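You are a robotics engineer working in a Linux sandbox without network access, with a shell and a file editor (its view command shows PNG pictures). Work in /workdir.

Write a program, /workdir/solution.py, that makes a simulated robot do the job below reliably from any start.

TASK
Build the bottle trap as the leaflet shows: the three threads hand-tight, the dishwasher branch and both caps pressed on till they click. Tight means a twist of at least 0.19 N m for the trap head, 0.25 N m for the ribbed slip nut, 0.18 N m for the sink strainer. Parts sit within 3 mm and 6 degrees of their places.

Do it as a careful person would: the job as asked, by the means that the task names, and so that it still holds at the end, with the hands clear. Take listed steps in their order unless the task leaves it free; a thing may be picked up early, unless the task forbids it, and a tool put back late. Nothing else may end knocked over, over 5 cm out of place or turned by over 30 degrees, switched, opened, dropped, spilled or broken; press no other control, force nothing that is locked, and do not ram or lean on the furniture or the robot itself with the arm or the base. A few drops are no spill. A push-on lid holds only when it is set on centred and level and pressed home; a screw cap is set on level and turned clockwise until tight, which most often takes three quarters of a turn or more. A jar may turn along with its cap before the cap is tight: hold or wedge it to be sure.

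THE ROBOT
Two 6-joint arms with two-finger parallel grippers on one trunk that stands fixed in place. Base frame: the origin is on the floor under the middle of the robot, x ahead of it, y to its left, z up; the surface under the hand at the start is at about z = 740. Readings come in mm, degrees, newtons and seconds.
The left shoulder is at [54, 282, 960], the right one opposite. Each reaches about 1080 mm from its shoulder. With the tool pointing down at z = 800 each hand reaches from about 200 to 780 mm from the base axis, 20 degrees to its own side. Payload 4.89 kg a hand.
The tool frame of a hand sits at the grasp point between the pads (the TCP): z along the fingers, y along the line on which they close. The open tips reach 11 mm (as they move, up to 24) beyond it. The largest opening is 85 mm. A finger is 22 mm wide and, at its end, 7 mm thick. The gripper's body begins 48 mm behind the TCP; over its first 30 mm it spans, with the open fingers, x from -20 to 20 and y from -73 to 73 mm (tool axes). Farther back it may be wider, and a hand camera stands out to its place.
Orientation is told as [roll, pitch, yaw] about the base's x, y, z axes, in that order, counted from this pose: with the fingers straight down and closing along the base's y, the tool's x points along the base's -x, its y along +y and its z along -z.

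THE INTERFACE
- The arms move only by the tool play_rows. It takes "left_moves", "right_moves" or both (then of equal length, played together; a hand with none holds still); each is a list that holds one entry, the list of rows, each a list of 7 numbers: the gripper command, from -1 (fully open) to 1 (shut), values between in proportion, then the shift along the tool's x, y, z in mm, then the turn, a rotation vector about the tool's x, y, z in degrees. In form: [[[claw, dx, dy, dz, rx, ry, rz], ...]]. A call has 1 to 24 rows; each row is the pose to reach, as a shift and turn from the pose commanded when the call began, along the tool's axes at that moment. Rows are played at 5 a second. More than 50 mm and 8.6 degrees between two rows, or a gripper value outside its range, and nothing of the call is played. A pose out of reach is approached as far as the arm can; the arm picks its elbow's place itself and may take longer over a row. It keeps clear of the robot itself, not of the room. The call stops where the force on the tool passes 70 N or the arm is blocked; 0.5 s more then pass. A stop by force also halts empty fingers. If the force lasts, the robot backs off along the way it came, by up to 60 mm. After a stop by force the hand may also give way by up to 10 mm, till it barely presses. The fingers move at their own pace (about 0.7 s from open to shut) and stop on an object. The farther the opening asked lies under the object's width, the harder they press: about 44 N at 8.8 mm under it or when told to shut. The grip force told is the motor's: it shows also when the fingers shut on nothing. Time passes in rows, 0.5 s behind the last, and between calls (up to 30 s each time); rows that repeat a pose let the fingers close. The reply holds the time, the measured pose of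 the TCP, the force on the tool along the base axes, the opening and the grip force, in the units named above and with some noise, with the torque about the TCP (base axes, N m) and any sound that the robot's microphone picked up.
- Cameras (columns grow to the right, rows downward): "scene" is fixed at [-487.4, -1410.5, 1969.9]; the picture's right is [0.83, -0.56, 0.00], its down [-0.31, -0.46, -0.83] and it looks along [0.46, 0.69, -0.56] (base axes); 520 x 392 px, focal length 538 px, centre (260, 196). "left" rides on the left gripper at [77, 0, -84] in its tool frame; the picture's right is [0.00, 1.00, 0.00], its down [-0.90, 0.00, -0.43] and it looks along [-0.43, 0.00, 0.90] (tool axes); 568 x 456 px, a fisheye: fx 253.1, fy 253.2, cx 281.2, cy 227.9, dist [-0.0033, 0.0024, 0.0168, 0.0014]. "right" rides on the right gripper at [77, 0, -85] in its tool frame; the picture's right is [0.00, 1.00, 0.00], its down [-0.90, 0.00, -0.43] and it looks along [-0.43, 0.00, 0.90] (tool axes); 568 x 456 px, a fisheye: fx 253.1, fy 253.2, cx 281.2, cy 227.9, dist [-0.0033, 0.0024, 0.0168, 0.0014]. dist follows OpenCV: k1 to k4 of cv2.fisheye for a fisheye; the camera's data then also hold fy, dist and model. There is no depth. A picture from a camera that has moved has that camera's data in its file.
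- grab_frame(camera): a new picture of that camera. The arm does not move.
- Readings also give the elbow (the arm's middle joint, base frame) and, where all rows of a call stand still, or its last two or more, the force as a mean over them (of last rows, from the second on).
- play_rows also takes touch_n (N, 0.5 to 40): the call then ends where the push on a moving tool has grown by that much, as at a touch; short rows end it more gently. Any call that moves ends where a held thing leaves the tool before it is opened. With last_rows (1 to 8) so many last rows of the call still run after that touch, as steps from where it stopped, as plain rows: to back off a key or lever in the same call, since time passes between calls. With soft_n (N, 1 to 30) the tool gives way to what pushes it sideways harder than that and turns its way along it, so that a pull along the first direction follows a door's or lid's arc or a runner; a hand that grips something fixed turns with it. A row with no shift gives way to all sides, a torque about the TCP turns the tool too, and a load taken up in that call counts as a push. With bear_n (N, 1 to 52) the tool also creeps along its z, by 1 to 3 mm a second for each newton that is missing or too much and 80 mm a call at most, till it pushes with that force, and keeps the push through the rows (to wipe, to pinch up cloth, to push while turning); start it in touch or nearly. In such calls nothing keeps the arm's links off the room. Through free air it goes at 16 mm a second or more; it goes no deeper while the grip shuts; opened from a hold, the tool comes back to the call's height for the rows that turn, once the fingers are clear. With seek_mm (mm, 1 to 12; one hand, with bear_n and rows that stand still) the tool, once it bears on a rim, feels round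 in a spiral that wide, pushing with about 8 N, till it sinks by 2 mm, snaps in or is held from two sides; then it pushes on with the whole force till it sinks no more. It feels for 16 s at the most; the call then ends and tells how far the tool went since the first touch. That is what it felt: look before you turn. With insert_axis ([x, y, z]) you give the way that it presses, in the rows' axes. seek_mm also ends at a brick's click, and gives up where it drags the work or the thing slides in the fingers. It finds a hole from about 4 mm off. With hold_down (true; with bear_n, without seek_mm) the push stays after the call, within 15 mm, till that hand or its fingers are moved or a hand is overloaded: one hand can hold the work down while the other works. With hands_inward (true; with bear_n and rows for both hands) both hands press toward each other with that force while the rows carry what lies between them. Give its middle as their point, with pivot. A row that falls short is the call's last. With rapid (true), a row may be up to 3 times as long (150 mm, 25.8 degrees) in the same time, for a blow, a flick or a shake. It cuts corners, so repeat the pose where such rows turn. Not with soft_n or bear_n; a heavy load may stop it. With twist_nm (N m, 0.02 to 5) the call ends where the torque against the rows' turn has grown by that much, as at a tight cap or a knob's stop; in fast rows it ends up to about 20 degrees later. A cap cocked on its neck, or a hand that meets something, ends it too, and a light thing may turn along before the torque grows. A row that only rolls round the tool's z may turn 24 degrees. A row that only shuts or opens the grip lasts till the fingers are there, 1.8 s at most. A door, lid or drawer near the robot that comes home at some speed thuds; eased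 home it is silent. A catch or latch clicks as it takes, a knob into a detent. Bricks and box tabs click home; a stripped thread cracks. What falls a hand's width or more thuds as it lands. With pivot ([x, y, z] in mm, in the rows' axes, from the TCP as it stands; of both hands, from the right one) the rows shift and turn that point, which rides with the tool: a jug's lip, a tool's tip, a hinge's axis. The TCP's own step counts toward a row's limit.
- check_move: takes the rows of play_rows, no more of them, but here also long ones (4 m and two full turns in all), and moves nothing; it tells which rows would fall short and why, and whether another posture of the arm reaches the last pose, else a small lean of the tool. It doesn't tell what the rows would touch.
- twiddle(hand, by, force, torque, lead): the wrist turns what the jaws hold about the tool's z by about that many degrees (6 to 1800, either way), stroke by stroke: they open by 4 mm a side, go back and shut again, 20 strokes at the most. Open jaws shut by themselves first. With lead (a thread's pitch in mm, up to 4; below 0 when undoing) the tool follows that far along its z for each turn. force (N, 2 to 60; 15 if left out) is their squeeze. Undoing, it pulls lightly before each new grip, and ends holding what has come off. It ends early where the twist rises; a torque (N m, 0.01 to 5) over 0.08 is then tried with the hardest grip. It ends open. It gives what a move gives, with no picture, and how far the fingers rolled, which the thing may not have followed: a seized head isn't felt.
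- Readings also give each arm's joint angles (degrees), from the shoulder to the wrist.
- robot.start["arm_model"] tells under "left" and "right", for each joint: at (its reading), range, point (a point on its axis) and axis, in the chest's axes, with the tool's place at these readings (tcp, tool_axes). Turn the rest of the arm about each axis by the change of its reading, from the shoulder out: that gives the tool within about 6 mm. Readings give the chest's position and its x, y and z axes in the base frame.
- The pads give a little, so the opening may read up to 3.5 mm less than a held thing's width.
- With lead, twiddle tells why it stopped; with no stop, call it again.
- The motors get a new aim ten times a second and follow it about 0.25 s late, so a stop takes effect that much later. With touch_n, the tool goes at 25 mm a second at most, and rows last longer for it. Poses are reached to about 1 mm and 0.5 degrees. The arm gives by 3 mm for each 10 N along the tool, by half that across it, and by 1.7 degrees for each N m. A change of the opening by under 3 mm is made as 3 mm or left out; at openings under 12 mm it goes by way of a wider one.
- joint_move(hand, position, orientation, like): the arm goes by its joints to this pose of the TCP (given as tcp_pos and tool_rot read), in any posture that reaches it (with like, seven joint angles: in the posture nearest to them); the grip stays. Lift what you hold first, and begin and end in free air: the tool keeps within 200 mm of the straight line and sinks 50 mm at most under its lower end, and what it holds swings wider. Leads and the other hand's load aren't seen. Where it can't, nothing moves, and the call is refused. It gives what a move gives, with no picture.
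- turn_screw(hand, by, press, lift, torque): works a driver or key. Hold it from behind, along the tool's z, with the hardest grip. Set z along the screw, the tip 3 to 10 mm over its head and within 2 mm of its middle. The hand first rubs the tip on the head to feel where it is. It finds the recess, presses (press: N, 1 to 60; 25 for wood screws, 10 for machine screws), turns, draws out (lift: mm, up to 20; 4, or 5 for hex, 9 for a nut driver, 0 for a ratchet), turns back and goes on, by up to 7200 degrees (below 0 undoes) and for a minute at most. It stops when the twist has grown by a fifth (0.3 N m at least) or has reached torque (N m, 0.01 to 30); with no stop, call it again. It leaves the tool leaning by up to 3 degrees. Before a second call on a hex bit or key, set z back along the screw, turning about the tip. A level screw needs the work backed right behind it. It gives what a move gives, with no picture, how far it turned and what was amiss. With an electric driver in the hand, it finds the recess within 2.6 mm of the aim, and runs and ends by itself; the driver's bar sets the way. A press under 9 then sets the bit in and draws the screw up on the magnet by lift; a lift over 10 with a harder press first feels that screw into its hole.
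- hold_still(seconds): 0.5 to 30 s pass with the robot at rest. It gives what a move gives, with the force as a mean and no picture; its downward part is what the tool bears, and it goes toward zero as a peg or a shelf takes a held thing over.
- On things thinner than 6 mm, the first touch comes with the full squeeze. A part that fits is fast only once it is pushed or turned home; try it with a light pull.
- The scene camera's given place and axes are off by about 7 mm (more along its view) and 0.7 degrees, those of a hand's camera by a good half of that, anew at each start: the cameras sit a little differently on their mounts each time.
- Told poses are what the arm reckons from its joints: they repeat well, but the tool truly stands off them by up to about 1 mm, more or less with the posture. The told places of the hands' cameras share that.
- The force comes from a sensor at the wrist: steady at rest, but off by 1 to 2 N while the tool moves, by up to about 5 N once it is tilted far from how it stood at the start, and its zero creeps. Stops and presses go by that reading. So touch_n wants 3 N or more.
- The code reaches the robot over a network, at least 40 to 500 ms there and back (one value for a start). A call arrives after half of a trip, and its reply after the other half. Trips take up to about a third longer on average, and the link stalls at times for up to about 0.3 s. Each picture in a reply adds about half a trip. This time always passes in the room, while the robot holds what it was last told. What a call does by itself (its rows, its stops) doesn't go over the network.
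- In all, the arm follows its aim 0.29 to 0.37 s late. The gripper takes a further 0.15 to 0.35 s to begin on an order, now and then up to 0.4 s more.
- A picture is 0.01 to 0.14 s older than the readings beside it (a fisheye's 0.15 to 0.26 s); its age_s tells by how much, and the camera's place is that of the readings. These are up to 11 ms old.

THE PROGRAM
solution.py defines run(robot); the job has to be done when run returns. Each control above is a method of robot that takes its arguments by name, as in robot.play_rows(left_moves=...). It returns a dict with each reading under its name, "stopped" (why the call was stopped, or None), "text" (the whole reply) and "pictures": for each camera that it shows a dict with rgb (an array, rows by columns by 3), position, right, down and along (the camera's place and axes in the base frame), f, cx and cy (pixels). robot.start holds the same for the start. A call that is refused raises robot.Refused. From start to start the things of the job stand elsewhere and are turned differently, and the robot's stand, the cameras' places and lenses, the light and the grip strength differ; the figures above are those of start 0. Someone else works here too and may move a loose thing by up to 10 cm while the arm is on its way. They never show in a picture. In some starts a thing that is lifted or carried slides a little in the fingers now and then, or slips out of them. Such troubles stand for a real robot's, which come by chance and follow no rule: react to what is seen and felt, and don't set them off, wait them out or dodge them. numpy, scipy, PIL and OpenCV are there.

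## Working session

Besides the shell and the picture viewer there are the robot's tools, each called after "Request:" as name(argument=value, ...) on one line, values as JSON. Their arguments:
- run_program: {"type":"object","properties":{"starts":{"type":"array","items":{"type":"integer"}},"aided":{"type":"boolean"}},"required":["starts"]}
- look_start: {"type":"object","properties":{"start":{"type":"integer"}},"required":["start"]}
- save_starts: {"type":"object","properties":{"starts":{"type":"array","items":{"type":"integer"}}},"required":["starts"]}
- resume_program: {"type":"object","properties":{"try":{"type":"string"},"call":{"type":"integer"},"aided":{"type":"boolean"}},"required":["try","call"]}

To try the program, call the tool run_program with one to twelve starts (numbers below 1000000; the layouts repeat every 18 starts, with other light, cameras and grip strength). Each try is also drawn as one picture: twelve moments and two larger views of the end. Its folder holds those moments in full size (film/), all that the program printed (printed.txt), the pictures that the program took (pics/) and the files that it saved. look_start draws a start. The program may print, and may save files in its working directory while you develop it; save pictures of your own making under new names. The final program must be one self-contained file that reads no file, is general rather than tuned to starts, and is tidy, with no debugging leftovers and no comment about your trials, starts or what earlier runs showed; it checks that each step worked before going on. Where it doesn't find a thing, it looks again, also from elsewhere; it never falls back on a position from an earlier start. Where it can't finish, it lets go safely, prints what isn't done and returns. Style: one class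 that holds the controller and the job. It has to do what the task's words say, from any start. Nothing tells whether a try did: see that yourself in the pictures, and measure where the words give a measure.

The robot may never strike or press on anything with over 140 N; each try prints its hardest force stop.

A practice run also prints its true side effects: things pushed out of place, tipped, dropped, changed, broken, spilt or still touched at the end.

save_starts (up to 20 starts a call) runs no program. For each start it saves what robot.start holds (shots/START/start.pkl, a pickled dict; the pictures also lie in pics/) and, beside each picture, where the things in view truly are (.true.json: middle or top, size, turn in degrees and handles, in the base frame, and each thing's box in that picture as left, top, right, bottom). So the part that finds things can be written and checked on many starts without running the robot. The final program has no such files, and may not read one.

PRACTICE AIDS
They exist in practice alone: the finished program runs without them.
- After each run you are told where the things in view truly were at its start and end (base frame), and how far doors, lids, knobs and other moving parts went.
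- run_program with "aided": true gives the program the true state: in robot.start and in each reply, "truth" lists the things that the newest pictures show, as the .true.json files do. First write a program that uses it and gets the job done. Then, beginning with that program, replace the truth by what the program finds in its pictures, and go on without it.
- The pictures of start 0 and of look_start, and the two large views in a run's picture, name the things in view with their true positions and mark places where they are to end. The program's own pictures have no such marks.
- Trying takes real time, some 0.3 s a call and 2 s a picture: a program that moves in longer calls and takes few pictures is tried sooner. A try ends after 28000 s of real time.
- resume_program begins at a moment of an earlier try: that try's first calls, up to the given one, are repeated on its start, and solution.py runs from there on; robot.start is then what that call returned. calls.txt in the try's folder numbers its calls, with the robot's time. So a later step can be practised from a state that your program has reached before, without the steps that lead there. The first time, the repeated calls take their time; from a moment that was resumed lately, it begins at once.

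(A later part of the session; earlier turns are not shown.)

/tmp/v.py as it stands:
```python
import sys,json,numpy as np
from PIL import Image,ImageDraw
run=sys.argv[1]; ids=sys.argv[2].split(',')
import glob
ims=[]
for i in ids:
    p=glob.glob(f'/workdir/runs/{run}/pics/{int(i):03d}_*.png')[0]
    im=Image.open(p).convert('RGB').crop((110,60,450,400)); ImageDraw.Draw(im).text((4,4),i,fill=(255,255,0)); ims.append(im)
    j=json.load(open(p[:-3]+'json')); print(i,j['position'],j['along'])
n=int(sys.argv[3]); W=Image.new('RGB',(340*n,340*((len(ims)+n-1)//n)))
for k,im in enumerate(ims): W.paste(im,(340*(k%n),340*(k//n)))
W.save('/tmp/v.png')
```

Request:
run_program(starts=[318,319,320,321,322,324,326,329,331,335])

```text
start 318: the program ran to its end; ended at 569 s after 277 calls; force stops 0; side effects: none; picture: runs/049_start318/film.png
truly, at the start (base frame, mm): catch cup middle [536.0, 170.0, 785.0], turned 125.0 degrees; bowl seal middle [545.0, 350.0, 763.0], turned -90.0 degrees; vent float middle [797.0, 396.0, 764.0], turned -19.0 degrees; dip tube middle [737.0, -277.0, 822.0], turned 18.0 degrees; slip washer middle [535.0, -40.0, 764.0], turned -90.0 degrees; strainer gasket middle [635.0, -200.0, 763.0], turned -90.0 degrees; strainer insert middle [735.0, -120.0, 770.0], turned -90.0 degrees; trap head middle [639.0, 296.0, 775.0], turned -4.0 degrees; vent cap middle [560.0, 416.0, 765.0], turned -128.0 degrees; ribbed slip nut middle [527.0, 63.0, 763.0], turned -92.0 degrees; dishwasher branch middle [628.0, -65.0, 779.0], turned 11.0 degrees; spigot cap middle [608.0, -278.0, 750.0], turned 134.0 degrees; sink strainer middle [735.0, -40.0, 772.0], turned -90.0 degrees; trap bowl stand middle [685.0, 100.0, 791.0],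 turned -90.0 degrees; trap parts board middle [740.0, 100.0, 761.0], turned -90.0 degrees; leaflet middle [889.0, 100.0, 885.0], turned -90.0 degrees
truly, at the end (base frame, mm): catch cup middle [685.0, 100.0, 807.0], turned -7.0 degrees; bowl seal middle [685.0, 100.0, 833.0], turned 123.0 degrees; vent float middle [797.0, 396.0, 764.0], turned -19.0 degrees; dip tube middle [737.0, -277.0, 822.0], turned 18.0 degrees; slip washer middle [535.0, -40.0, 764.0], turned -90.0 degrees; strainer gasket middle [635.0, -200.0, 763.0], turned -90.0 degrees; strainer insert middle [735.0, -120.0, 770.0], turned -90.0 degrees; trap head middle [649.0, 334.0, 785.0], turned 7.0 degrees; vent cap middle [560.0, 416.0, 765.0], turned -129.0 degrees; ribbed slip nut middle [527.0, 63.0, 763.0], turned -92.0 degrees; dishwasher branch middle [628.0, -65.0, 779.0], turned 11.0 degrees; spigot cap middle [608.0, -278.0, 750.0], turned 134.0 degrees; sink strainer middle [735.0, -40.0, 772.0], turned -90.0 degrees
The trap head: it slipped out of the fingers.
Stopped: the trap head is not to be found.
Not done: trap head, vent float, vent cap, dip tube, slip washer, ribbed slip nut, dishwasher branch, spigot cap, strainer gasket, sink strainer, strainer insert.

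start 319: the program ran to its end; ended at 1491 s after 704 calls; force stops 0; side effects: none; picture: runs/049_start319/film.png
truly, at the start (base frame, mm): catch cup middle [576.0, 73.0, 785.0], turned 65.0 degrees; bowl seal middle [545.0, 200.0, 763.0], turned -90.0 degrees; vent float middle [765.0, 163.0, 764.0], turned 36.0 degrees; dip tube middle [564.0, -350.0, 834.0], turned -42.0 degrees; slip washer middle [535.0, -190.0, 764.0], turned -90.0 degrees; strainer gasket middle [635.0, -350.0, 763.0], turned -90.0 degrees; strainer insert middle [735.0, -270.0, 770.0], turned -90.0 degrees; trap head middle [645.0, 199.0, 789.0], turned -90.0 degrees; vent cap middle [708.0, 215.0, 765.0], turned -180.0 degrees; ribbed slip nut middle [532.0, -125.0, 763.0], turned -16.0 degrees; dishwasher branch middle [627.0, -202.0, 779.0], turned 17.0 degrees; spigot cap middle [565.0, -420.0, 750.0], turned 75.0 degrees; sink strainer middle [735.0, -190.0, 772.0], turned -90.0 degrees; trap bowl stand middle [685.0, -50.0, 791.0], turned -90.0 degrees; trap parts board middle [740.0, -50.0, 761.0], turned -90.0 degrees; leaflet middle [889.0, -50.0, 885.0], turned -90.0 degrees
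truly, at the end (base frame, mm): dip tube middle [685.0, -49.0, 859.0], turned 91.0 degrees; slip washer middle [686.0, -49.0, 898.0], turned -27.0 degrees; strainer gasket middle [685.0, -49.0, 972.0], turned -95.0 degrees; strainer insert middle [686.0, -48.0, 996.0], turned 17.0 degrees; trap head middle [685.0, -81.0, 857.0], turned -90.0 degrees; vent cap middle [686.0, -113.0, 893.0], turned -53.0 degrees; ribbed slip nut middle [685.0, -49.0, 896.0], turned 63.0 degrees; dishwasher branch middle [685.0, -29.0, 951.0], turned -91.0 degrees; spigot cap middle [686.0, 7.0, 972.0], turned -165.0 degrees; sink strainer middle [685.0, -49.0, 979.0], turned -140.0 degrees
The trap head: it has slid in the fingers.
The bottle trap is built.

start 320: the program ran to its end; ended at 1417 s after 663 calls; force stops 0; side effects: none; picture: runs/049_start320/film.png
truly, at the start (base frame, mm): catch cup middle [699.0, 122.0, 785.0], turned 156.0 degrees; bowl seal middle [495.0, 250.0, 763.0], turned -90.0 degrees; vent float middle [552.0, 164.0, 764.0], turned 35.0 degrees; dip tube middle [606.0, -375.0, 822.0], turned 21.0 degrees; slip washer middle [485.0, -140.0, 764.0], turned -90.0 degrees; strainer gasket middle [585.0, -300.0, 763.0], turned -90.0 degrees; strainer insert middle [685.0, -220.0, 770.0], turned -90.0 degrees; trap head middle [595.0, 248.0, 789.0], turned -90.0 degrees; vent cap middle [526.0, 337.0, 765.0], turned -159.0 degrees; ribbed slip nut middle [477.0, -234.0, 763.0], turned 79.0 degrees; dishwasher branch middle [498.0, -49.0, 779.0], turned -63.0 degrees; spigot cap middle [676.0, -377.0, 750.0], turned 52.0 degrees; sink strainer middle [683.0, -121.0, 772.0], turned 95.0 degrees; yellow dish towel middle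 [820.0, -491.0, 769.0], its own corners [[933.0, -545.0, 746.0], [835.0, -499.0, 741.0], [741.0, -443.0, 741.0], [850.0, -430.0, 741.0]], 16% lying open; trap bowl stand middle [635.0, 0.0, 791.0], turned -90.0 degrees; trap parts board middle [690.0, 0.0, 761.0], turned -90.0 degrees
truly, at the end (base frame, mm): catch cup middle [635.0, -1.0, 807.0], turned 9.0 degrees; dip tube middle [636.0, 0.0, 859.0], turned -71.0 degrees; slip washer middle [636.0, 0.0, 898.0], turned -91.0 degrees; strainer gasket middle [636.0, 0.0, 972.0], turned -80.0 degrees; strainer insert middle [637.0, 0.0, 996.0], turned 30.0 degrees; trap head middle [636.0, -31.0, 857.0], turned -90.0 degrees; vent cap middle [636.0, -64.0, 893.0], turned -159.0 degrees; ribbed slip nut middle [636.0, 0.0, 896.0], turned -74.0 degrees; dishwasher branch middle [635.0, 20.0, 951.0], turned -89.0 degrees; spigot cap middle [635.0, 56.0, 972.0], turned -3.0 degrees; sink strainer middle [636.0, 0.0, 979.0], turned 175.0 degrees
The bottle trap is built.

start 321: the program ran to its end; ended at 2239 s after 1062 calls; force stops 0; side effects: none; picture: runs/049_start321/film.png
truly, at the start (base frame, mm): catch cup middle [404.0, 102.0, 785.0], turned -177.0 degrees; bowl seal middle [445.0, 300.0, 763.0], turned -90.0 degrees; vent float middle [534.0, 211.0, 764.0], turned 99.0 degrees; dip tube middle [616.0, -349.0, 822.0], turned 70.0 degrees; slip washer middle [435.0, -90.0, 764.0], turned -90.0 degrees; strainer gasket middle [535.0, -250.0, 763.0], turned -90.0 degrees; strainer insert middle [635.0, -170.0, 770.0], turned -90.0 degrees; trap head middle [476.0, 414.0, 771.0], turned 71.0 degrees; vent cap middle [551.0, 375.0, 765.0], turned 162.0 degrees; ribbed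 slip nut middle [435.0, -170.0, 763.0], turned -90.0 degrees; dishwasher branch middle [535.0, -140.0, 779.0], turned -90.0 degrees; spigot cap middle [491.0, -332.0, 750.0], turned -150.0 degrees; sink strainer middle [464.0, -4.0, 772.0], turned 147.0 degrees; trap bowl stand middle [585.0, 50.0, 791.0], turned -90.0 degrees; yellow dish towel middle [770.0, -441.0, 769.0], its own corners [[883.0, -495.0, 746.0], [785.0, -449.0, 741.0], [691.0, -393.0, 741.0], [800.0, -380.0, 741.0]], 16% lying open; leaflet middle [789.0, 50.0, 885.0], turned -90.0 degrees
truly, at the end (base frame, mm): catch cup middle [585.0, 49.0, 807.0], turned -81.0 degrees; dip tube middle [586.0, 50.0, 859.0], turned -152.0 degrees; slip washer middle [586.0, 50.0, 898.0], turned -120.0 degrees; strainer gasket middle [535.0, -250.0, 763.0], turned -90.0 degrees; strainer insert middle [635.0, -170.0, 770.0], turned -90.0 degrees; trap head middle [585.0, 18.0, 857.0], turned -90.0 degrees; vent cap middle [586.0, -14.0, 893.0], turned 163.0 degrees; ribbed slip nut middle [435.0, -189.0, 763.0], turned -158.0 degrees; dishwasher branch middle [535.0, -140.0, 779.0], turned -90.0 degrees; spigot cap middle [491.0, -332.0, 750.0], turned -150.0 degrees; sink strainer middle [468.0, 71.0, 772.0], turned 146.0 degrees
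The ribbed slip nut: it slipped out of the fingers.
The ribbed slip nut: it does not go on to its seat.
The ribbed slip nut: it does not go on to its seat.
The ribbed slip nut: it does not go on to its seat.
The ribbed slip nut: it does not go on to its seat.
The ribbed slip nut: it does not go on to its seat.
The ribbed slip nut: it does not go on to its seat.
The ribbed slip nut: it does not go on to its seat.
The ribbed slip nut: it does not go on to its seat.
The ribbed slip nut: it does not go on to its seat.
Not done: ribbed slip nut, dishwasher branch, spigot cap, strainer gasket, sink strainer, strainer insert.

start 322: the program ran to its end; ended at 1560 s after 697 calls; force stops 0; side effects: none; picture: runs/049_start322/film.png
truly, at the start (base frame, mm): catch cup middle [449.0, 253.0, 785.0], turned -169.0 degrees; bowl seal middle [495.0, 350.0, 763.0], turned -90.0 degrees; vent float middle [698.0, 283.0, 764.0], turned 35.0 degrees; dip tube middle [490.0, -277.0, 822.0], turned 129.0 degrees; slip washer middle [485.0, -40.0, 764.0], turned -90.0 degrees; strainer gasket middle [585.0, -200.0, 763.0], turned -90.0 degrees; strainer insert middle [685.0, -120.0, 770.0], turned -90.0 degrees; trap head middle [581.0, 360.0, 775.0], turned 88.0 degrees; vent cap middle [656.0, 424.0, 765.0], turned 12.0 degrees; ribbed slip nut middle [453.0, 33.0, 763.0], turned -142.0 degrees; dishwasher branch middle [578.0, -37.0, 779.0], turned -87.0 degrees; spigot cap middle [605.0, -293.0, 750.0], turned -38.0 degrees; sink strainer middle [516.0, 157.0, 772.0], turned 134.0 degrees; trap bowl stand middle [635.0, 100.0, 791.0], turned -90.0 degrees; trap parts board middle [690.0, 100.0, 761.0], turned -90.0 degrees; leaflet middle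 [839.0, 100.0, 885.0], turned -90.0 degrees
truly, at the end (base frame, mm): catch cup middle [636.0, 100.0, 807.0], turned -72.0 degrees; dip tube middle [635.0, 101.0, 859.0], turned 36.0 degrees; slip washer middle [635.0, 101.0, 898.0], turned 75.0 degrees; strainer gasket middle [635.0, 101.0, 972.0], turned 147.0 degrees; strainer insert middle [635.0, 101.0, 996.0], turned 33.0 degrees; trap head middle [635.0, 69.0, 857.0], turned -90.0 degrees; vent cap middle [636.0, 36.0, 893.0], turned 12.0 degrees; ribbed slip nut middle [635.0, 100.0, 896.0], turned 79.0 degrees; dishwasher branch middle [635.0, 121.0, 951.0], turned -90.0 degrees; spigot cap middle [635.0, 157.0, 972.0], turned -106.0 degrees; sink strainer middle [635.0, 101.0, 979.0], turned -132.0 degrees
The strainer gasket: it did not come up with the hand.
The bottle trap is built.

start 324: the program ran to its end; ended at 1515 s after 711 calls; force stops 0; side effects: none; picture: runs/049_start324/film.png
truly, at the start (base frame, mm): catch cup middle [507.0, 309.0, 785.0], turned 24.0 degrees; bowl seal middle [445.0, 400.0, 763.0], turned -90.0 degrees; vent float middle [685.0, 401.0, 764.0], turned 49.0 degrees; dip tube middle [540.0, -320.0, 756.0], turned -180.0 degrees; slip washer middle [435.0, 10.0, 764.0], turned -90.0 degrees; strainer gasket middle [535.0, -150.0, 763.0], turned -90.0 degrees; strainer insert middle [606.0, -58.0, 770.0], turned 10.0 degrees; trap head middle [536.0, 435.0, 775.0], turned 105.0 degrees; vent cap middle [631.0, 344.0, 765.0], turned -127.0 degrees; ribbed slip nut middle [417.0, -65.0, 763.0], turned -35.0 degrees; dishwasher branch middle [531.0, -16.0, 779.0], turned 75.0 degrees; spigot cap middle [429.0, -216.0, 750.0],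 turned -71.0 degrees; sink strainer middle [635.0, 10.0, 772.0], turned -90.0 degrees; leaflet middle [789.0, 150.0, 885.0], turned -90.0 degrees; trap bowl stand middle [585.0, 150.0, 791.0], turned -90.0 degrees; trap parts board middle [640.0, 150.0, 761.0], turned -90.0 degrees
truly, at the end (base frame, mm): catch cup middle [585.0, 150.0, 807.0], turned 10.0 degrees; dip tube middle [585.0, 151.0, 859.0], turned 9.0 degrees; slip washer middle [585.0, 151.0, 898.0], turned 30.0 degrees; strainer gasket middle [585.0, 151.0, 972.0], turned -118.0 degrees; strainer insert middle [585.0, 152.0, 996.0], turned -116.0 degrees; trap head middle [585.0, 119.0, 857.0], turned -89.0 degrees; vent cap middle [586.0, 86.0, 893.0], turned 97.0 degrees; ribbed slip nut middle [585.0, 150.0, 896.0], turned -174.0 degrees; dishwasher branch middle [584.0, 171.0, 951.0], turned -89.0 degrees; spigot cap middle [584.0, 207.0, 972.0], turned -114.0 degrees; sink strainer middle [585.0, 151.0, 979.0], turned -130.0 degrees; trap bowl stand middle [585.0, 150.0, 791.0], turned -90.0 degrees
The dishwasher branch stands 2 degrees askew.
The bottle trap is built.

start 326: the program ran to its end; ended at 1329 s after 705 calls; force stops 0; side effects: none; picture: runs/049_start326/film.png
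truly, at the start (base frame, mm): catch cup middle [473.0, -3.0, 785.0], turned 76.0 degrees; bowl seal middle [495.0, 200.0, 763.0], turned -90.0 degrees; vent float middle [745.0, 182.0, 764.0], turned -13.0 degrees; dip tube middle [611.0, -423.0, 822.0], turned -129.0 degrees; slip washer middle [485.0, -190.0, 764.0], turned -90.0 degrees; strainer gasket middle [585.0, -350.0, 763.0], turned -90.0 degrees; strainer insert middle [674.0, -288.0, 770.0], turned -164.0 degrees; trap head middle [644.0, 231.0, 775.0], turned 80.0 degrees; vent cap middle [523.0, 278.0, 765.0], turned 49.0 degrees; ribbed slip nut middle [449.0, -280.0, 763.0], turned -34.0 degrees; dishwasher branch middle [589.0, -196.0, 779.0], turned 31.0 degrees; spigot cap middle [448.0, -428.0, 752.0], turned -179.0 degrees; sink strainer middle [685.0, -190.0, 772.0], turned -90.0 degrees; trap bowl stand middle [635.0, -50.0, 791.0], turned -90.0 degrees; trap parts board middle [690.0, -50.0, 761.0], turned -90.0 degrees; leaflet middle [839.0, -50.0, 885.0], turned -90.0 degrees
truly, at the end (base frame, mm): dip tube middle [636.0, -50.0, 859.0], turned -2.0 degrees; slip washer middle [636.0, -49.0, 898.0], turned 61.0 degrees; strainer gasket middle [637.0, -49.0, 972.0], turned 28.0 degrees; strainer insert middle [636.0, -49.0, 996.0], turned 88.0 degrees; trap head middle [635.0, -81.0, 857.0], turned -90.0 degrees; vent cap middle [635.0, -114.0, 893.0], turned -72.0 degrees; ribbed slip nut middle [635.0, -50.0, 896.0], turned -157.0 degrees; dishwasher branch middle [636.0, -29.0, 951.0], turned -91.0 degrees; spigot cap middle [637.0, 7.0, 972.0], turned -43.0 degrees; sink strainer middle [636.0, -49.0, 979.0], turned -145.0 degrees
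The dishwasher branch stands 2 degrees askew.
The bottle trap is built.

start 329: the program ran to its end; ended at 1550 s after 777 calls; force stops 0; side effects: none; picture: runs/049_start329/film.png
truly, at the start (base frame, mm): catch cup middle [527.0, 114.0, 785.0], turned 162.0 degrees; bowl seal middle [445.0, 250.0, 763.0], turned -90.0 degrees; vent float middle [642.0, 200.0, 764.0], turned 118.0 degrees; dip tube middle [558.0, -373.0, 822.0], turned -107.0 degrees; slip washer middle [435.0, -140.0, 764.0], turned -90.0 degrees; strainer gasket middle [535.0, -300.0, 763.0], turned -90.0 degrees; strainer insert middle [424.0, -209.0, 770.0], turned 66.0 degrees; trap head middle [449.0, 354.0, 772.0], turned -152.0 degrees; vent cap middle [626.0, 376.0, 755.0], turned -11.0 degrees; ribbed slip nut middle [420.0, 18.0, 763.0], turned 75.0 degrees; dishwasher branch middle [535.0, -190.0, 779.0], turned -90.0 degrees; spigot cap middle [460.0, -400.0, 750.0], turned -96.0 degrees; sink strainer middle [635.0, -140.0, 772.0], turned -90.0 degrees; trap bowl stand middle [585.0, 0.0, 791.0], turned -90.0 degrees; leaflet middle [789.0, 0.0, 885.0], turned -90.0 degrees; trap parts board middle [640.0, 0.0, 761.0], turned -90.0 degrees
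truly, at the end (base frame, mm): dip tube middle [585.0, 1.0, 859.0], turned 154.0 degrees; slip washer middle [585.0, 1.0, 898.0], turned -48.0 degrees; strainer gasket middle [585.0, 1.0, 972.0], turned 29.0 degrees; strainer insert middle [585.0, 1.0, 996.0], turned -174.0 degrees; trap head middle [585.0, -31.0, 857.0], turned -90.0 degrees; vent cap middle [585.0, -63.0, 893.0], turned 134.0 degrees; ribbed slip nut middle [585.0, 1.0, 896.0], turned -79.0 degrees; dishwasher branch middle [585.0, 21.0, 951.0], turned -89.0 degrees; spigot cap middle [584.0, 57.0, 972.0], turned -168.0 degrees; sink strainer middle [585.0, 1.0, 979.0], turned -76.0 degrees
The bottle trap is built.

start 331: the program ran to its end; ended at 1383 s after 714 calls; force stops 0; side effects: none; picture: runs/049_start331/film.png
truly, at the start (base frame, mm): catch cup middle [589.0, 54.0, 785.0], turned -16.0 degrees; bowl seal middle [545.0, 200.0, 763.0], turned -90.0 degrees; vent float middle [756.0, 185.0, 764.0], turned 21.0 degrees; dip tube middle [637.0, -447.0, 822.0], turned 134.0 degrees; slip washer middle [535.0, -190.0, 764.0], turned -90.0 degrees; strainer gasket middle [635.0, -350.0, 763.0], turned -90.0 degrees; strainer insert middle [735.0, -270.0, 770.0], turned -90.0 degrees; trap head middle [645.0, 199.0, 789.0], turned -90.0 degrees; vent cap middle [658.0, 358.0, 753.0], turned 106.0 degrees; ribbed slip nut middle [567.0, -275.0, 763.0], turned -90.0 degrees; dishwasher branch middle [635.0, -240.0, 779.0], turned -90.0 degrees; spigot cap middle [547.0, -425.0, 752.0], turned -174.0 degrees; sink strainer middle [731.0, -180.0, 772.0], turned -147.0 degrees; trap bowl stand middle [685.0, -50.0, 791.0], turned -90.0 degrees; trap parts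 board middle [740.0, -50.0, 761.0], turned -90.0 degrees; leaflet middle [889.0, -50.0, 885.0], turned -90.0 degrees
truly, at the end (base frame, mm): dip tube middle [685.0, -50.0, 859.0], turned 31.0 degrees; slip washer middle [685.0, -50.0, 898.0], turned -134.0 degrees; strainer gasket middle [685.0, -50.0, 972.0], turned -90.0 degrees; strainer insert middle [686.0, -49.0, 996.0], turned -104.0 degrees; trap head middle [685.0, -81.0, 857.0], turned -90.0 degrees; vent cap middle [685.0, -113.0, 893.0], turned -144.0 degrees; ribbed slip nut middle [685.0, -49.0, 896.0], turned 25.0 degrees; dishwasher branch middle [685.0, -29.0, 951.0], turned -90.0 degrees; spigot cap middle [686.0, 6.0, 972.0], turned -16.0 degrees; sink strainer middle [685.0, -50.0, 979.0], turned 156.0 degrees
The bottle trap is built.

start 335: the program ran to its end; ended at 1737 s after 806 calls; force stops 0; side effects: none; picture: runs/049_start335/film.png
truly, at the start (base frame, mm): catch cup middle [512.0, 156.0, 785.0], turned 28.0 degrees; bowl seal middle [545.0, 250.0, 763.0], turned -90.0 degrees; vent float middle [768.0, 189.0, 764.0], turned 172.0 degrees; dip tube middle [601.0, -370.0, 822.0], turned 114.0 degrees; slip washer middle [535.0, -140.0, 764.0], turned -90.0 degrees; strainer gasket middle [635.0, -300.0, 763.0], turned -90.0 degrees; strainer insert middle [735.0, -220.0, 770.0], turned -90.0 degrees; trap head middle [666.0, 176.0, 775.0], turned -65.0 degrees; vent cap middle [651.0, 380.0, 755.0], turned 0.0 degrees; ribbed slip nut middle [544.0, -240.0, 763.0], turned -126.0 degrees; dishwasher branch middle [635.0, -190.0, 779.0], turned -90.0 degrees; spigot cap middle [496.0, -373.0, 750.0], turned -62.0 degrees; sink strainer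 middle [735.0, -140.0, 772.0], turned -90.0 degrees; trap bowl stand middle [685.0, 0.0, 791.0], turned -90.0 degrees; trap parts board middle [740.0, 0.0, 761.0], turned -90.0 degrees; leaflet middle [889.0, 0.0, 885.0], turned -90.0 degrees
truly, at the end (base frame, mm): catch cup middle [685.0, 0.0, 807.0], turned -129.0 degrees; dip tube middle [685.0, 0.0, 859.0], turned -94.0 degrees; slip washer middle [685.0, 1.0, 898.0], turned -92.0 degrees; strainer gasket middle [685.0, 0.0, 972.0], turned 25.0 degrees; strainer insert middle [685.0, 1.0, 996.0], turned -155.0 degrees; trap head middle [685.0, -31.0, 857.0], turned -90.0 degrees; vent cap middle [685.0, -64.0, 893.0], turned -111.0 degrees; ribbed slip nut middle [685.0, 0.0, 896.0], turned -39.0 degrees; dishwasher branch middle [685.0, 20.0, 951.0], turned -90.0 degrees; spigot cap middle [685.0, 56.0, 972.0], turned -110.0 degrees; sink strainer middle [685.0, 0.0, 979.0], turned 34.0 degrees
The dishwasher branch: it slipped out of the fingers.
The dishwasher branch: the jaws did not get hold of it.
The dishwasher branch stands 4 degrees askew.
The dishwasher branch stands 2 degrees askew.
The bottle trap is built.
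```

```bash
cd /workdir; for r in 318 321; do ls runs/049_start$r/pics | grep png | sed 's/_left.png/L/;s/_right.png/R/' | sort -n | tr '\n' ' '; echo; echo; done; cmp solution.py dev/sol_v7.py && echo same
```

```text
000L 000R 000_scene.png 007R 013R 018R 022R 025R 029R 033R 038L 044L 049L 053L 057L 060L 064L 070L 074L 077L 089L 100L 103L 107L 112L 115L 145L 155L 158L 162L 165L 169L 186L 190L 195L 208L 211L 215L 218L 221L 226R 229R 232R 237L 240L 243L 248R 251R 254R 259L 262L 265L 269R 273R 276R 280L 283L 287L 291R 294R 297R 302L 305L 308L 312R 315R 319R 

000L 000R 000_scene.png 007R 013R 018R 022R 025R 029R 033R 038L 044L 049L 053L 057L 060L 064L 070L 074L 077L 089L 099L 103L 107L 110L 114L 142L 152L 155L 159L 162L 167L 185L 189L 192L 201L 253L 256L 259L 263L 266L 276L 285L 288L 293L 296L 299L 309L 322L 326L 331R 334R 337R 347R 358R 361R 364R 367R 370R 379R 388R 393R 397R 400R 403R 416R 419R 422R 425R 428R 438R 498R 501R 504R 508R 518R 578R 582R 585R 589R 598R 658R 661R 664R 667R 677R 737R 741R 744R 747R 757R 816R 819R 822R 825R 836R 895R 898R 901R 904R 914R 974R 977R 980R 983R 993R 1052R 1055R 1058R 1061R 1072R 

same
```

```bash
cd /workdir; python3 /tmp/v.py 049_start318 158,169,186,190,195,208,211,215,218,221,237,240 4 >/dev/null; cp /tmp/v.png /tmp/v1.png; python3 /tmp/v.py 049_start321 397,400,403,416,419,422,425,428,438,498,501,508 4 >/dev/null
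```

```text
(no output)
```

View /tmp/v1.png

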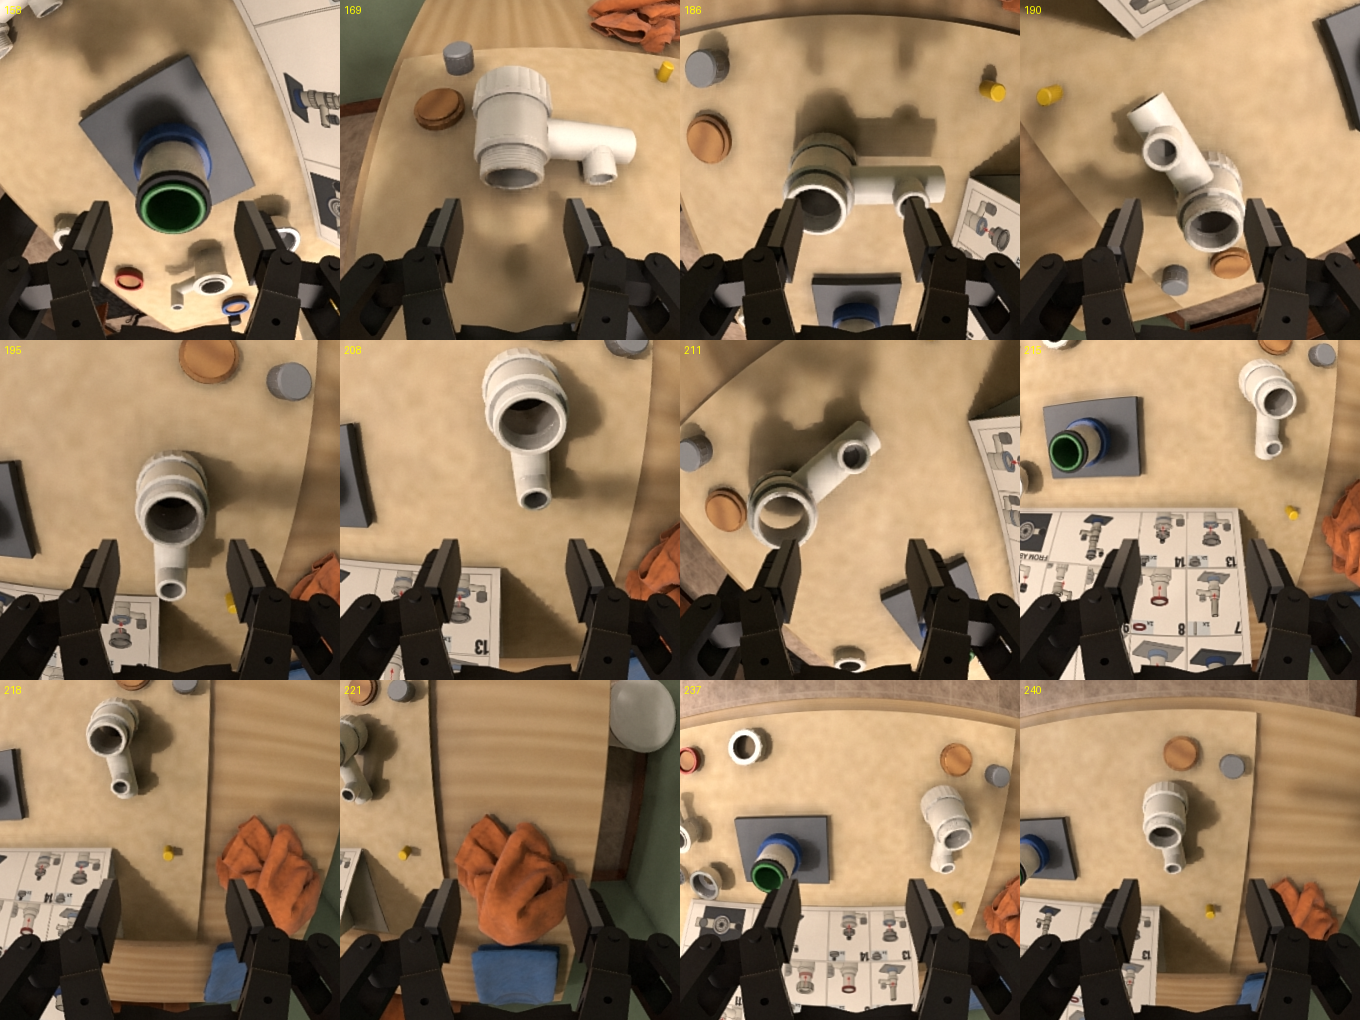

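View /tmp/v.png

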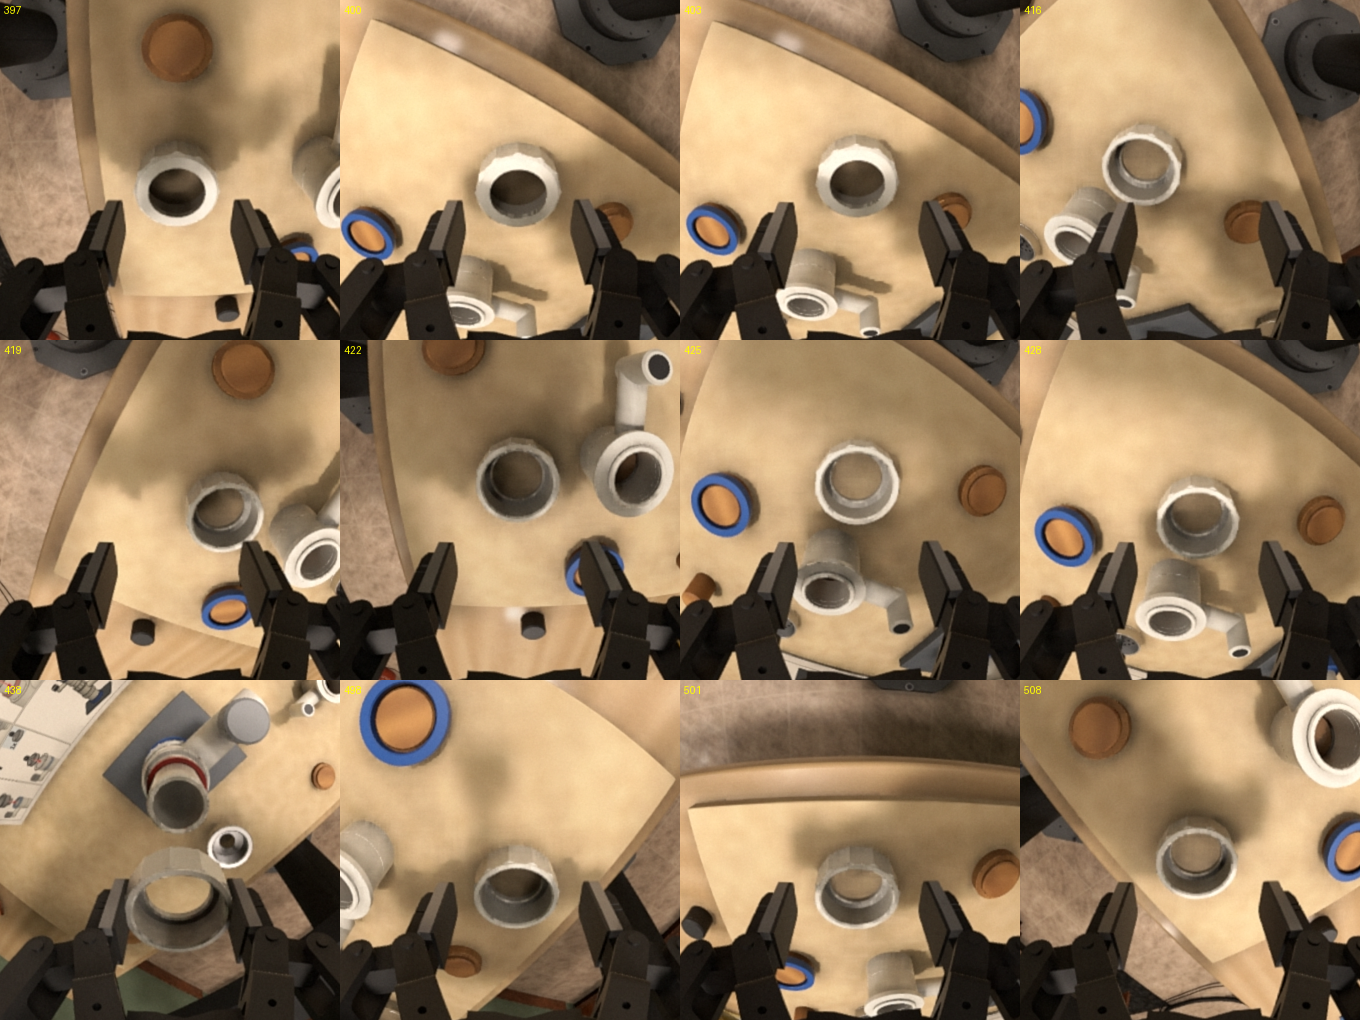

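```bash
cd /workdir; wc -l dev/src/*; cat dev/src/2_parts.py; cat dev/src/6_find.py
```

```text
  189 dev/src/1_model.py
   92 dev/src/2_parts.py
  142 dev/src/3_motion.py
  221 dev/src/4_vision.py
  106 dev/src/5_room.py
  178 dev/src/6_find.py
  286 dev/src/7_grasp.py
  209 dev/src/8_mount.py
  235 dev/src/9_job.py
 1658 total
# Colours as ranges of log brightness, red over green and blue over both, all relative to the wooden board.
COLOURS = {
    "pale": [(-9, 9), (-0.27, 0.12), (0.055, 0.6)],
    "grey": [(-9, 0.15), (-0.27, 0.12), (0.06, 0.6)],
    "dark": [(-9, 0), (-0.27, 0.17), (0.06, 0.7)],
    "black": [(-9, -0.65), (-0.2, 0.3), (-0.2, 9)],
    "green": [(-9, 9), (-9, -0.22), (-9, 0.4)],
    "yellow": [(-9, 9), (-9, 0.25), (-9, -0.35)],
    "red": [(-9, 9), (0.35, 9), (-0.55, 9)],
    "blue": [(-9, 9), (-9, 9), (0.45, 9)],
}

# The fixture, from the foot of the stand: its bowl, the edges of its plate, the pegs for the rings, the leaflet.
BOWL = [post(32, 12, 32), post(25, 32, 78, 21.5)]
PLATE = [(-55, -70, 12), (55, -70, 12), (55, 70, 12), (-55, 70, 12)]
PEGS = [post(17, 0, 12, x=x, y=y) for x, y in ((-140, 250), (-150, -140), (-50, -300))] + \
       [post(13, 0, 31, x=x, y=y) for x, y in ((-50, -210), (50, -300))]
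LEAFLET = [(105, -213, 0), (105, 213, 0), (302, 213, 267), (302, -213, 267)]
OFF_TABLE = [(-215, -900, -12), (-215, 900, -12), (-700, 900, -12), (-700, -900, -12)]

# The parts in the leaflet's order.
#   rests    (tilt, roll) in which it may lie, besides upright;  mouth: its open end, if its outline is alike at both
#   grip     height of the fingertips on it when it is taken from above, its width there, and the squeeze under that
#   host     the part that shows where its seat is, and the seat's distance from the host's axis
#   heights  of its lower end over the board: where it first can touch the trap, where it bears, where it is home
#   way      how it is put on;  aim: the direction of its side pipe, from the stand's
#   twist    the torque to tighten it with, in N m
LYING, LEANING, UPTURNED = [(90, 0)], [(28, 0)], [(180, 0)]
BRANCH_GIVE = 1                         # degrees that the branch turns along, though held, as the strainer is tightened
PARTS = {
    "catch cup": dict(
        hand="left", colour="green", rods=[post(20.8, 0, 66, 17.6)], rests=LYING, mouth="up",
        grip=(58, 41.6, 3.5), host=("stand", 0), heights=(78, 22, 22), way="set"),
    "bowl seal": dict(
        hand="left", colour="black", rods=[post(24.9, 0, 6.2, 21.4)], rests=LEANING,
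        grip=(-5, 49.8, 0.8), host=("stand", 0), heights=(88, 78, 78), way="soft"),
    "trap head": dict(
        hand="left", colour="pale", rests=[(96, 83), (96, -83), (113, 87), (113, -87), (176, 0)],
        rods=[post(29, 0, 24, 25.4), post(25.4, 24, 58), post(20.4, 58, 74, 16.4), pipe(14, 20, 92, 41, 11),
              post(11.7, 50, 70, 8.3, x=64)],
        grip=(60, 40.8, 10), host=("stand", 0), heights=(88, 74, 68), way="screw", aim=-90, twist=0.36),
    "vent float": dict(
        hand="left", colour="yellow", rods=[post(7.4, 1.3, 22.7), post(6.2, 0, 24)], rests=LYING,
        grip=(17, 14.8, 8), host=("trap head", 64), heights=(138, 123, 123), way="set"),
    "vent cap": dict(
        hand="left", colour="grey", rods=[post(15.3, 0, 23.9, 12.6), post(13.4, 23.9, 26)], rests=LYING + UPTURNED, mouth="down",
        grip=(13, 30.8, 10), host=("trap head", 64), heights=(147, 129.7, 128), way="press"),
    "dip tube": dict(
        hand="right", colour="pale", rods=[post(16, 0, 165, 13)], rests=LYING, mouth="both",
        grip=(138, 32, 8), host=("trap head", 0), heights=(142, 25, 25), way="set"),
    "slip washer": dict(
        hand="right", colour="red", rods=[post(20.2, 0, 8, 16.3)], rests=LEANING,
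        grip=(-1, 40.4, 4), host=("dip tube", 0), heights=(190, 142, 142), way="set"),
    "ribbed slip nut": dict(
        hand="right", colour="pale", rods=[post(24.3, 0, 22, 16.3)], rests=LYING,
        grip=(4, 48.6, 10), host=("dip tube", 0), heights=(190, 139, 133), way="screw", twist=0.34),
    "dishwasher branch": dict(
        hand="right", colour="pale", rests=[(86, 77), (86, -77), (186, 0)],
        rods=[post(20, 0, 40.5), post(23.9, 40.5, 44.3), post(16.5, 44.3, 47.3, 14), pipe(8.5, 18, 56, 30),
              post(8.5, 30, 54, 5.8, x=56)],
        grip=(39.5, 47.8, 10), host=("dip tube", 0), heights=(190, 173.2, 172), way="press", aim=90 + BRANCH_GIVE),
    "spigot cap": dict(
        hand="right", colour="dark", rods=[post(11.9, 0, 18.3, 9.3), post(11.3, 18.3, 20)], rests=LYING + UPTURNED, mouth="down",
        grip=(9, 24.8, 10), host=("dishwasher branch", 56), heights=(226, 212, 210), way="press"),
    "strainer gasket": dict(
        hand="right", colour="blue", rods=[post(23.9, 0, 7, 17.6)], rests=LEANING,
        grip=(-3, 47.8, 0.8), host=("dishwasher branch", 0), heights=(219, 216, 216), way="soft"),
    "sink strainer": dict(
        hand="right", colour="pale", rests=[(77, 0)] + UPTURNED,
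        rods=[post(13.5, 0, 16), post(24, 16, 19, 10.5), post(24, 19, 38, 22.8), post(28.9, 38, 40, 22.8)],
        grip=(31, 57.8, 10), host=("dishwasher branch", 0), heights=(223, 213, 207), way="screw", twist=0.27),
    "strainer insert": dict(
        hand="right", colour="pale", rods=[post(20.4, 0, 13.5, 19), post(3, 2, 27), post(8, 27, 36.5)], rests=[(115, 0)],
        grip=(27.5, 16, 8), host=("sink strainer", 0), heights=(247, 226, 226), way="set"),
}

# The grip on the trap head's body, which is wider than its neck and so turns it more firmly.
BODY_GRIP = (44, 50.8, 10)

# How each hand holds the branch against turning while the other screws the strainer in: the point between its pads,
# its heading from the branch's side pipe and its lean, and its opening on the way in and on the branch.
BRACES = {"left": ((56, 0, 32), 180, 62, 50, 23), "right": ((0, 0, 17), -20, 75, 60, 36)}

# Where to try, one after the other, when a part catches on the rim of its seat.
NUDGES = [0 * UP] + [1.2 * heading(way) for way in (0, 180, 90, 270)] + [2.1 * heading(way) for way in (45, 225, 135, 315)] + \
         [3.2 * heading(way) for way in range(0, 360, 60)]

# The most distinct things are looked for first, so that they are not taken for others.
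SEARCH_ORDER = ["catch cup", "bowl seal", "vent float", "slip washer", "strainer gasket", "trap head", "dishwasher branch",
                "sink strainer", "ribbed slip nut", "dip tube", "strainer insert", "vent cap", "spigot cap"]


    # ---------------------------------------------------------------- finding things

    def plate_places(self, view):
        """Where this picture shows something like the stand's grey plate with the blue collar, the likeliest first."""
        grid = np.dstack(np.broadcast_arrays(np.arange(380, 1000, 4.0)[:, None], np.arange(-400, 500, 4.0), BOARD + 12))
        grey, blue = (self.sample(view, self.likeness(Record(colour=c), view) * view.free, grid) for c in ("pale", "blue"))
        body = np.pad(np.ones((27, 35), np.float32), 4)
        score = cv2.filter2D(np.maximum(grey, blue), -1, body / body.sum() - (1 - body) / (1 - body).sum())
        score += 0.3 * cv2.dilate(blue, np.ones((15, 15)))
        peaks = (score == maximum_filter(score, 25)) & (score > 0.6)
        return [at_height(p, BOARD) for p in grid[peaks][np.argsort(-score[peaks])[:2]]]

    def calibrate(self, hand, place):
        """Looks at the stand from five poses and fits the stand's pose together with the camera's place on the hand."""
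        self.go(hand, self.within_reach(hand, at_height(place, 1020)), down(0))
        self.shift(hand, -40 * UP)
        views = []
        for roll in (-120, 120, 0):
            self.roll(hand, roll - self.wrist_roll(hand), 20)
            views.append(self.snap(hand))
        places = [p for view in views for p in self.plate_places(view) if apart(p, place) < 40]
        if len(places) < 2:
            return None
        place = np.mean(places, 0)
        self.wood[hand] = np.median([view.wood for view in views], 0)
        views += self.sweep(hand, place, (110,))
        self.mount[hand] = np.zeros(6)
        for shift in (14, 4):
            pose = self.fit(self.stand, place, np.eye(3), views, [9, 9, 0.3, 0.01, 0.01, 3], shift=shift, mount=hand)
            place = pose.p
        if pose.support < 0.4:
            return None
        self.stand.p, self.stand.R = pose.p, pose.R
        return views

    def within_reach(self, hand, p, R=down(0)):
        """The nearest place to p, toward the arm's foot, that the hand reaches when it is turned so."""
        while not self.reachable(hand, (p + 15 * UP, R)) and apart(p, self.arms[hand].base) > 450:
            p = p + 10 * unit(at_height(self.arms[hand].base - p, 0))
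        return p

    def sweep(self, hand, place, offsets, ahead=-5):
        """Pictures from above, this far to the hand's own side of the stand."""
        views = []
        for offset in offsets:
            p = self.within_reach(hand, at_height(place + [ahead, SIDES[hand] * offset, 0], 1010))
            if self.stand.p is None:
                self.go(hand, p, down(0))
            else:
                self.travel(hand, p, down(0))
            views.append(self.snap(hand))
        return views

    def find_stand(self, hand):
        for x, y in ((620, 60), (680, -60), (560, 200), (520, -40)):
            self.go(hand, self.within_reach(hand, np.array([x, y, 1050.0])), down(0))
            for place in self.plate_places(self.snap(hand)):
                views = self.calibrate(hand, place)
                if views:
                    return views
        raise RuntimeError("the stand is not to be seen")

    def survey(self):
        """Finds the stand, corrects both cameras and notes where the parts lie."""
        views = []
        for hand in SIDES:
            self.go(hand, np.array([430, 430 * SIDES[hand], 1080.0]), down(0))
        for hand in ("right", "left"):
            views += self.find_stand(hand)[2:] + self.sweep(hand, self.stand.p, (270, 420))
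            self.park(hand)
        self.spot(views)

    def spot(self, views):
        """Looks in these pictures for every loose part whose place is not known."""
        for part in (self.parts[name] for name in SEARCH_ORDER):
            found = self.detect(part, views, self.things()) if part.p is None else []
            if found and found[0].quality > 0.95 and found[0].score > 0.15:
                part.p, part.R = found[0].p, found[0].R

    def search(self, attempt):
        """Surveys the table anew for missing parts, from other places at each attempt."""
        ahead, nudge = ((-40, 0), (20, 70), (-90, 35))[attempt % 3]
        views = []
        for hand in SIDES:
            self.park(OTHER[hand])
            views += self.sweep(hand, self.stand.p, np.array([70, 230, 390]) + nudge, ahead)
        self.spot(views)

    def locate(self, part):
        """Measures a loose part's pose from close by, with a hand that can take it there: if possible the one that is to
        fit it. After a mishap it looks from other heights. Searches for the part if it is not where it was."""
        for attempt in range(6):
            if part.p is None:
                self.search(attempt)
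                continue
            part.hand = part.fitter if self.serves(part.fitter, part, part.p) else OTHER[part.fitter]
            self.park(OTHER[part.hand])
            centre = part.p + part.R @ middle(part.rods)
            views = self.look_at(part.hand, centre, elevation=(60, 70, 52)[part.mishaps % 3],
                                 near=150 + int(0.4 * abs(part.rods[:, :6]).max()), count=2 + (part.mishaps > 1))
            self.review(views, centre, part.name)
            found = self.detect(part, views, self.things(part.name), near=centre)
            if not found or found[0].quality < 0.95 or found[0].score < 0.15:
                part.p = None
                continue
            part.p, part.R = found[0].p, found[0].R
            if apart(part.p + part.R @ middle(part.rods), centre) < 25:
                self.settle(part, views)
                return views
        raise LookupError(f"the {part.name} is not to be found")

    def review(self, views, centre, but):
        """Checks that the loose parts round a place are still where they were."""
        for part in self.parts.values():
            if part.p is None or part.on or part.name == but or apart(part.p, centre) > 220:
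                continue
            others = self.things(part.name)
            if self.fit(part, part.p, part.R, views, [2, 2, 1, 2, 2, 2], others, shift=2).support < 0.35:
                found = self.detect(part, views, others, near=part.p)
                if found and found[0].quality > 1.2:
                    part.p, part.R = found[0].p, found[0].R

    def settle(self, part, views):
        """Refines a part's pose: whether it stands level or leans on something, and which way round it is."""
        others, mid = self.things(part.name), middle(part.rods)
        best = self.propped(part, self.fit(part, part.p, part.R, views, [5, 5, 3, 2, 2, 5], others, shift=2), views, others)
        part.p, part.R = best.p, best.R
        if part.mouth and not self.faces_right_way(part, views):
            pose = self.fit(part, *self.end_over_end(part, part), views, [3, 3, 3, 4, 4, 4], others, shift=2)
            part.p, part.R = pose.p, pose.R
        if tilt(part.R) < 6 or tilt(part.R) > 174 and part.aim is None:
            R = swing(part.R[:, 2], np.sign(part.R[2, 2]) * UP) @ part.R
            p = part.p + part.R @ mid - R @ mid
            gap = lowest(placed(part.rods, p, R)) - self.level(p) - 8 * self.on_peg(part, p)
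            pose = self.fit(part, p - gap * (abs(gap) < 4.5) * UP, R, views, [3, 3, 0.3, 0.01, 0.01, 3], others, shift=1)
        else:
            pose = self.bedded(part, views, others)
        part.p, part.R = pose.p, pose.R
        part.last = Record(p=part.p, R=part.R)

    def bedded(self, part, views, others):
        """The pose of a part that lies or leans, refined from several slight turns, each let down on the ground."""
        mid, outside, best = middle(part.rods), skin(part.rods), Record(p=part.p, R=part.R, support=0)
        for degrees in (8, 3):
            start = best
            for R in [start.R] + [start.R @ turn(axis, sign * degrees) for axis in np.eye(3) for sign in (-1, 1)]:
                p = start.p + start.R @ mid - R @ mid
                points = outside @ R.T + p
                gap = (points[:, 2] - self.level(points)).min()
                pose = self.fit(part, p - gap * (abs(gap) < 6) * UP, R, views, [4, 4, 0.3, 3, 3, 3], others, shift=2)
                best = max(best, pose, key=lambda pose: pose.support)
        return best

    @staticmethod
    def end_over_end(part, pose):
        """The pose with the part's ends swapped."""
        return pose.p + pose.R[:, 2] * part.rods[:, 5].max(), pose.R @ turn(AHEAD, 180)

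    def faces_right_way(self, part, views):
        """Whether the ends of a part are as its pose says. The open end of a cup or cap is shaded unlike its rim.
        The tube's ends look alike: its top is taken to point as it did or, once it has fallen, away from where it stood."""
        if part.mouth == "both":
            last = part.last or self.stand
            away = unit(at_height(part.p + part.R @ middle(part.rods) - last.p, 0))
            return part.R[:, 2] @ (last.R[:, 2] + 0.3 * last.R[2, 2] * away) > 0
        ends = [(part.p, -part.R[:, 2]), (part.p + part.R[:, 2] * part.rods[:, 5].max(), part.R[:, 2])]
        rings = np.array([[(part.rods[0, 7] + r) * heading(way) for way in range(0, 360, 10)] for r in (0.5, -3, -3.5, -4)])
        hollow = []
        for end, normal in ends:
            pose = abs(normal[2]) < 0.5 and self.outlook(part.hand, end, bearing(-normal), 40, 150)
            if pose and self.route(part.hand, *pose):
                self.travel(part.hand, *pose)
                views.append(self.snap(part.hand))
            shades = [self.sample(view, view.hues[..., 0].copy(), rings @ part.R.T + end) for view in views
                      if normal @ unit(self.eye(view) - end) > 0.6]
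            hollow.append(min((np.percentile(abs(shade[0] - shade[1:].mean(0)), 70) for shade in shades), default=0.4))
        return (hollow[0] > hollow[1]) == (part.mouth == "down")
```

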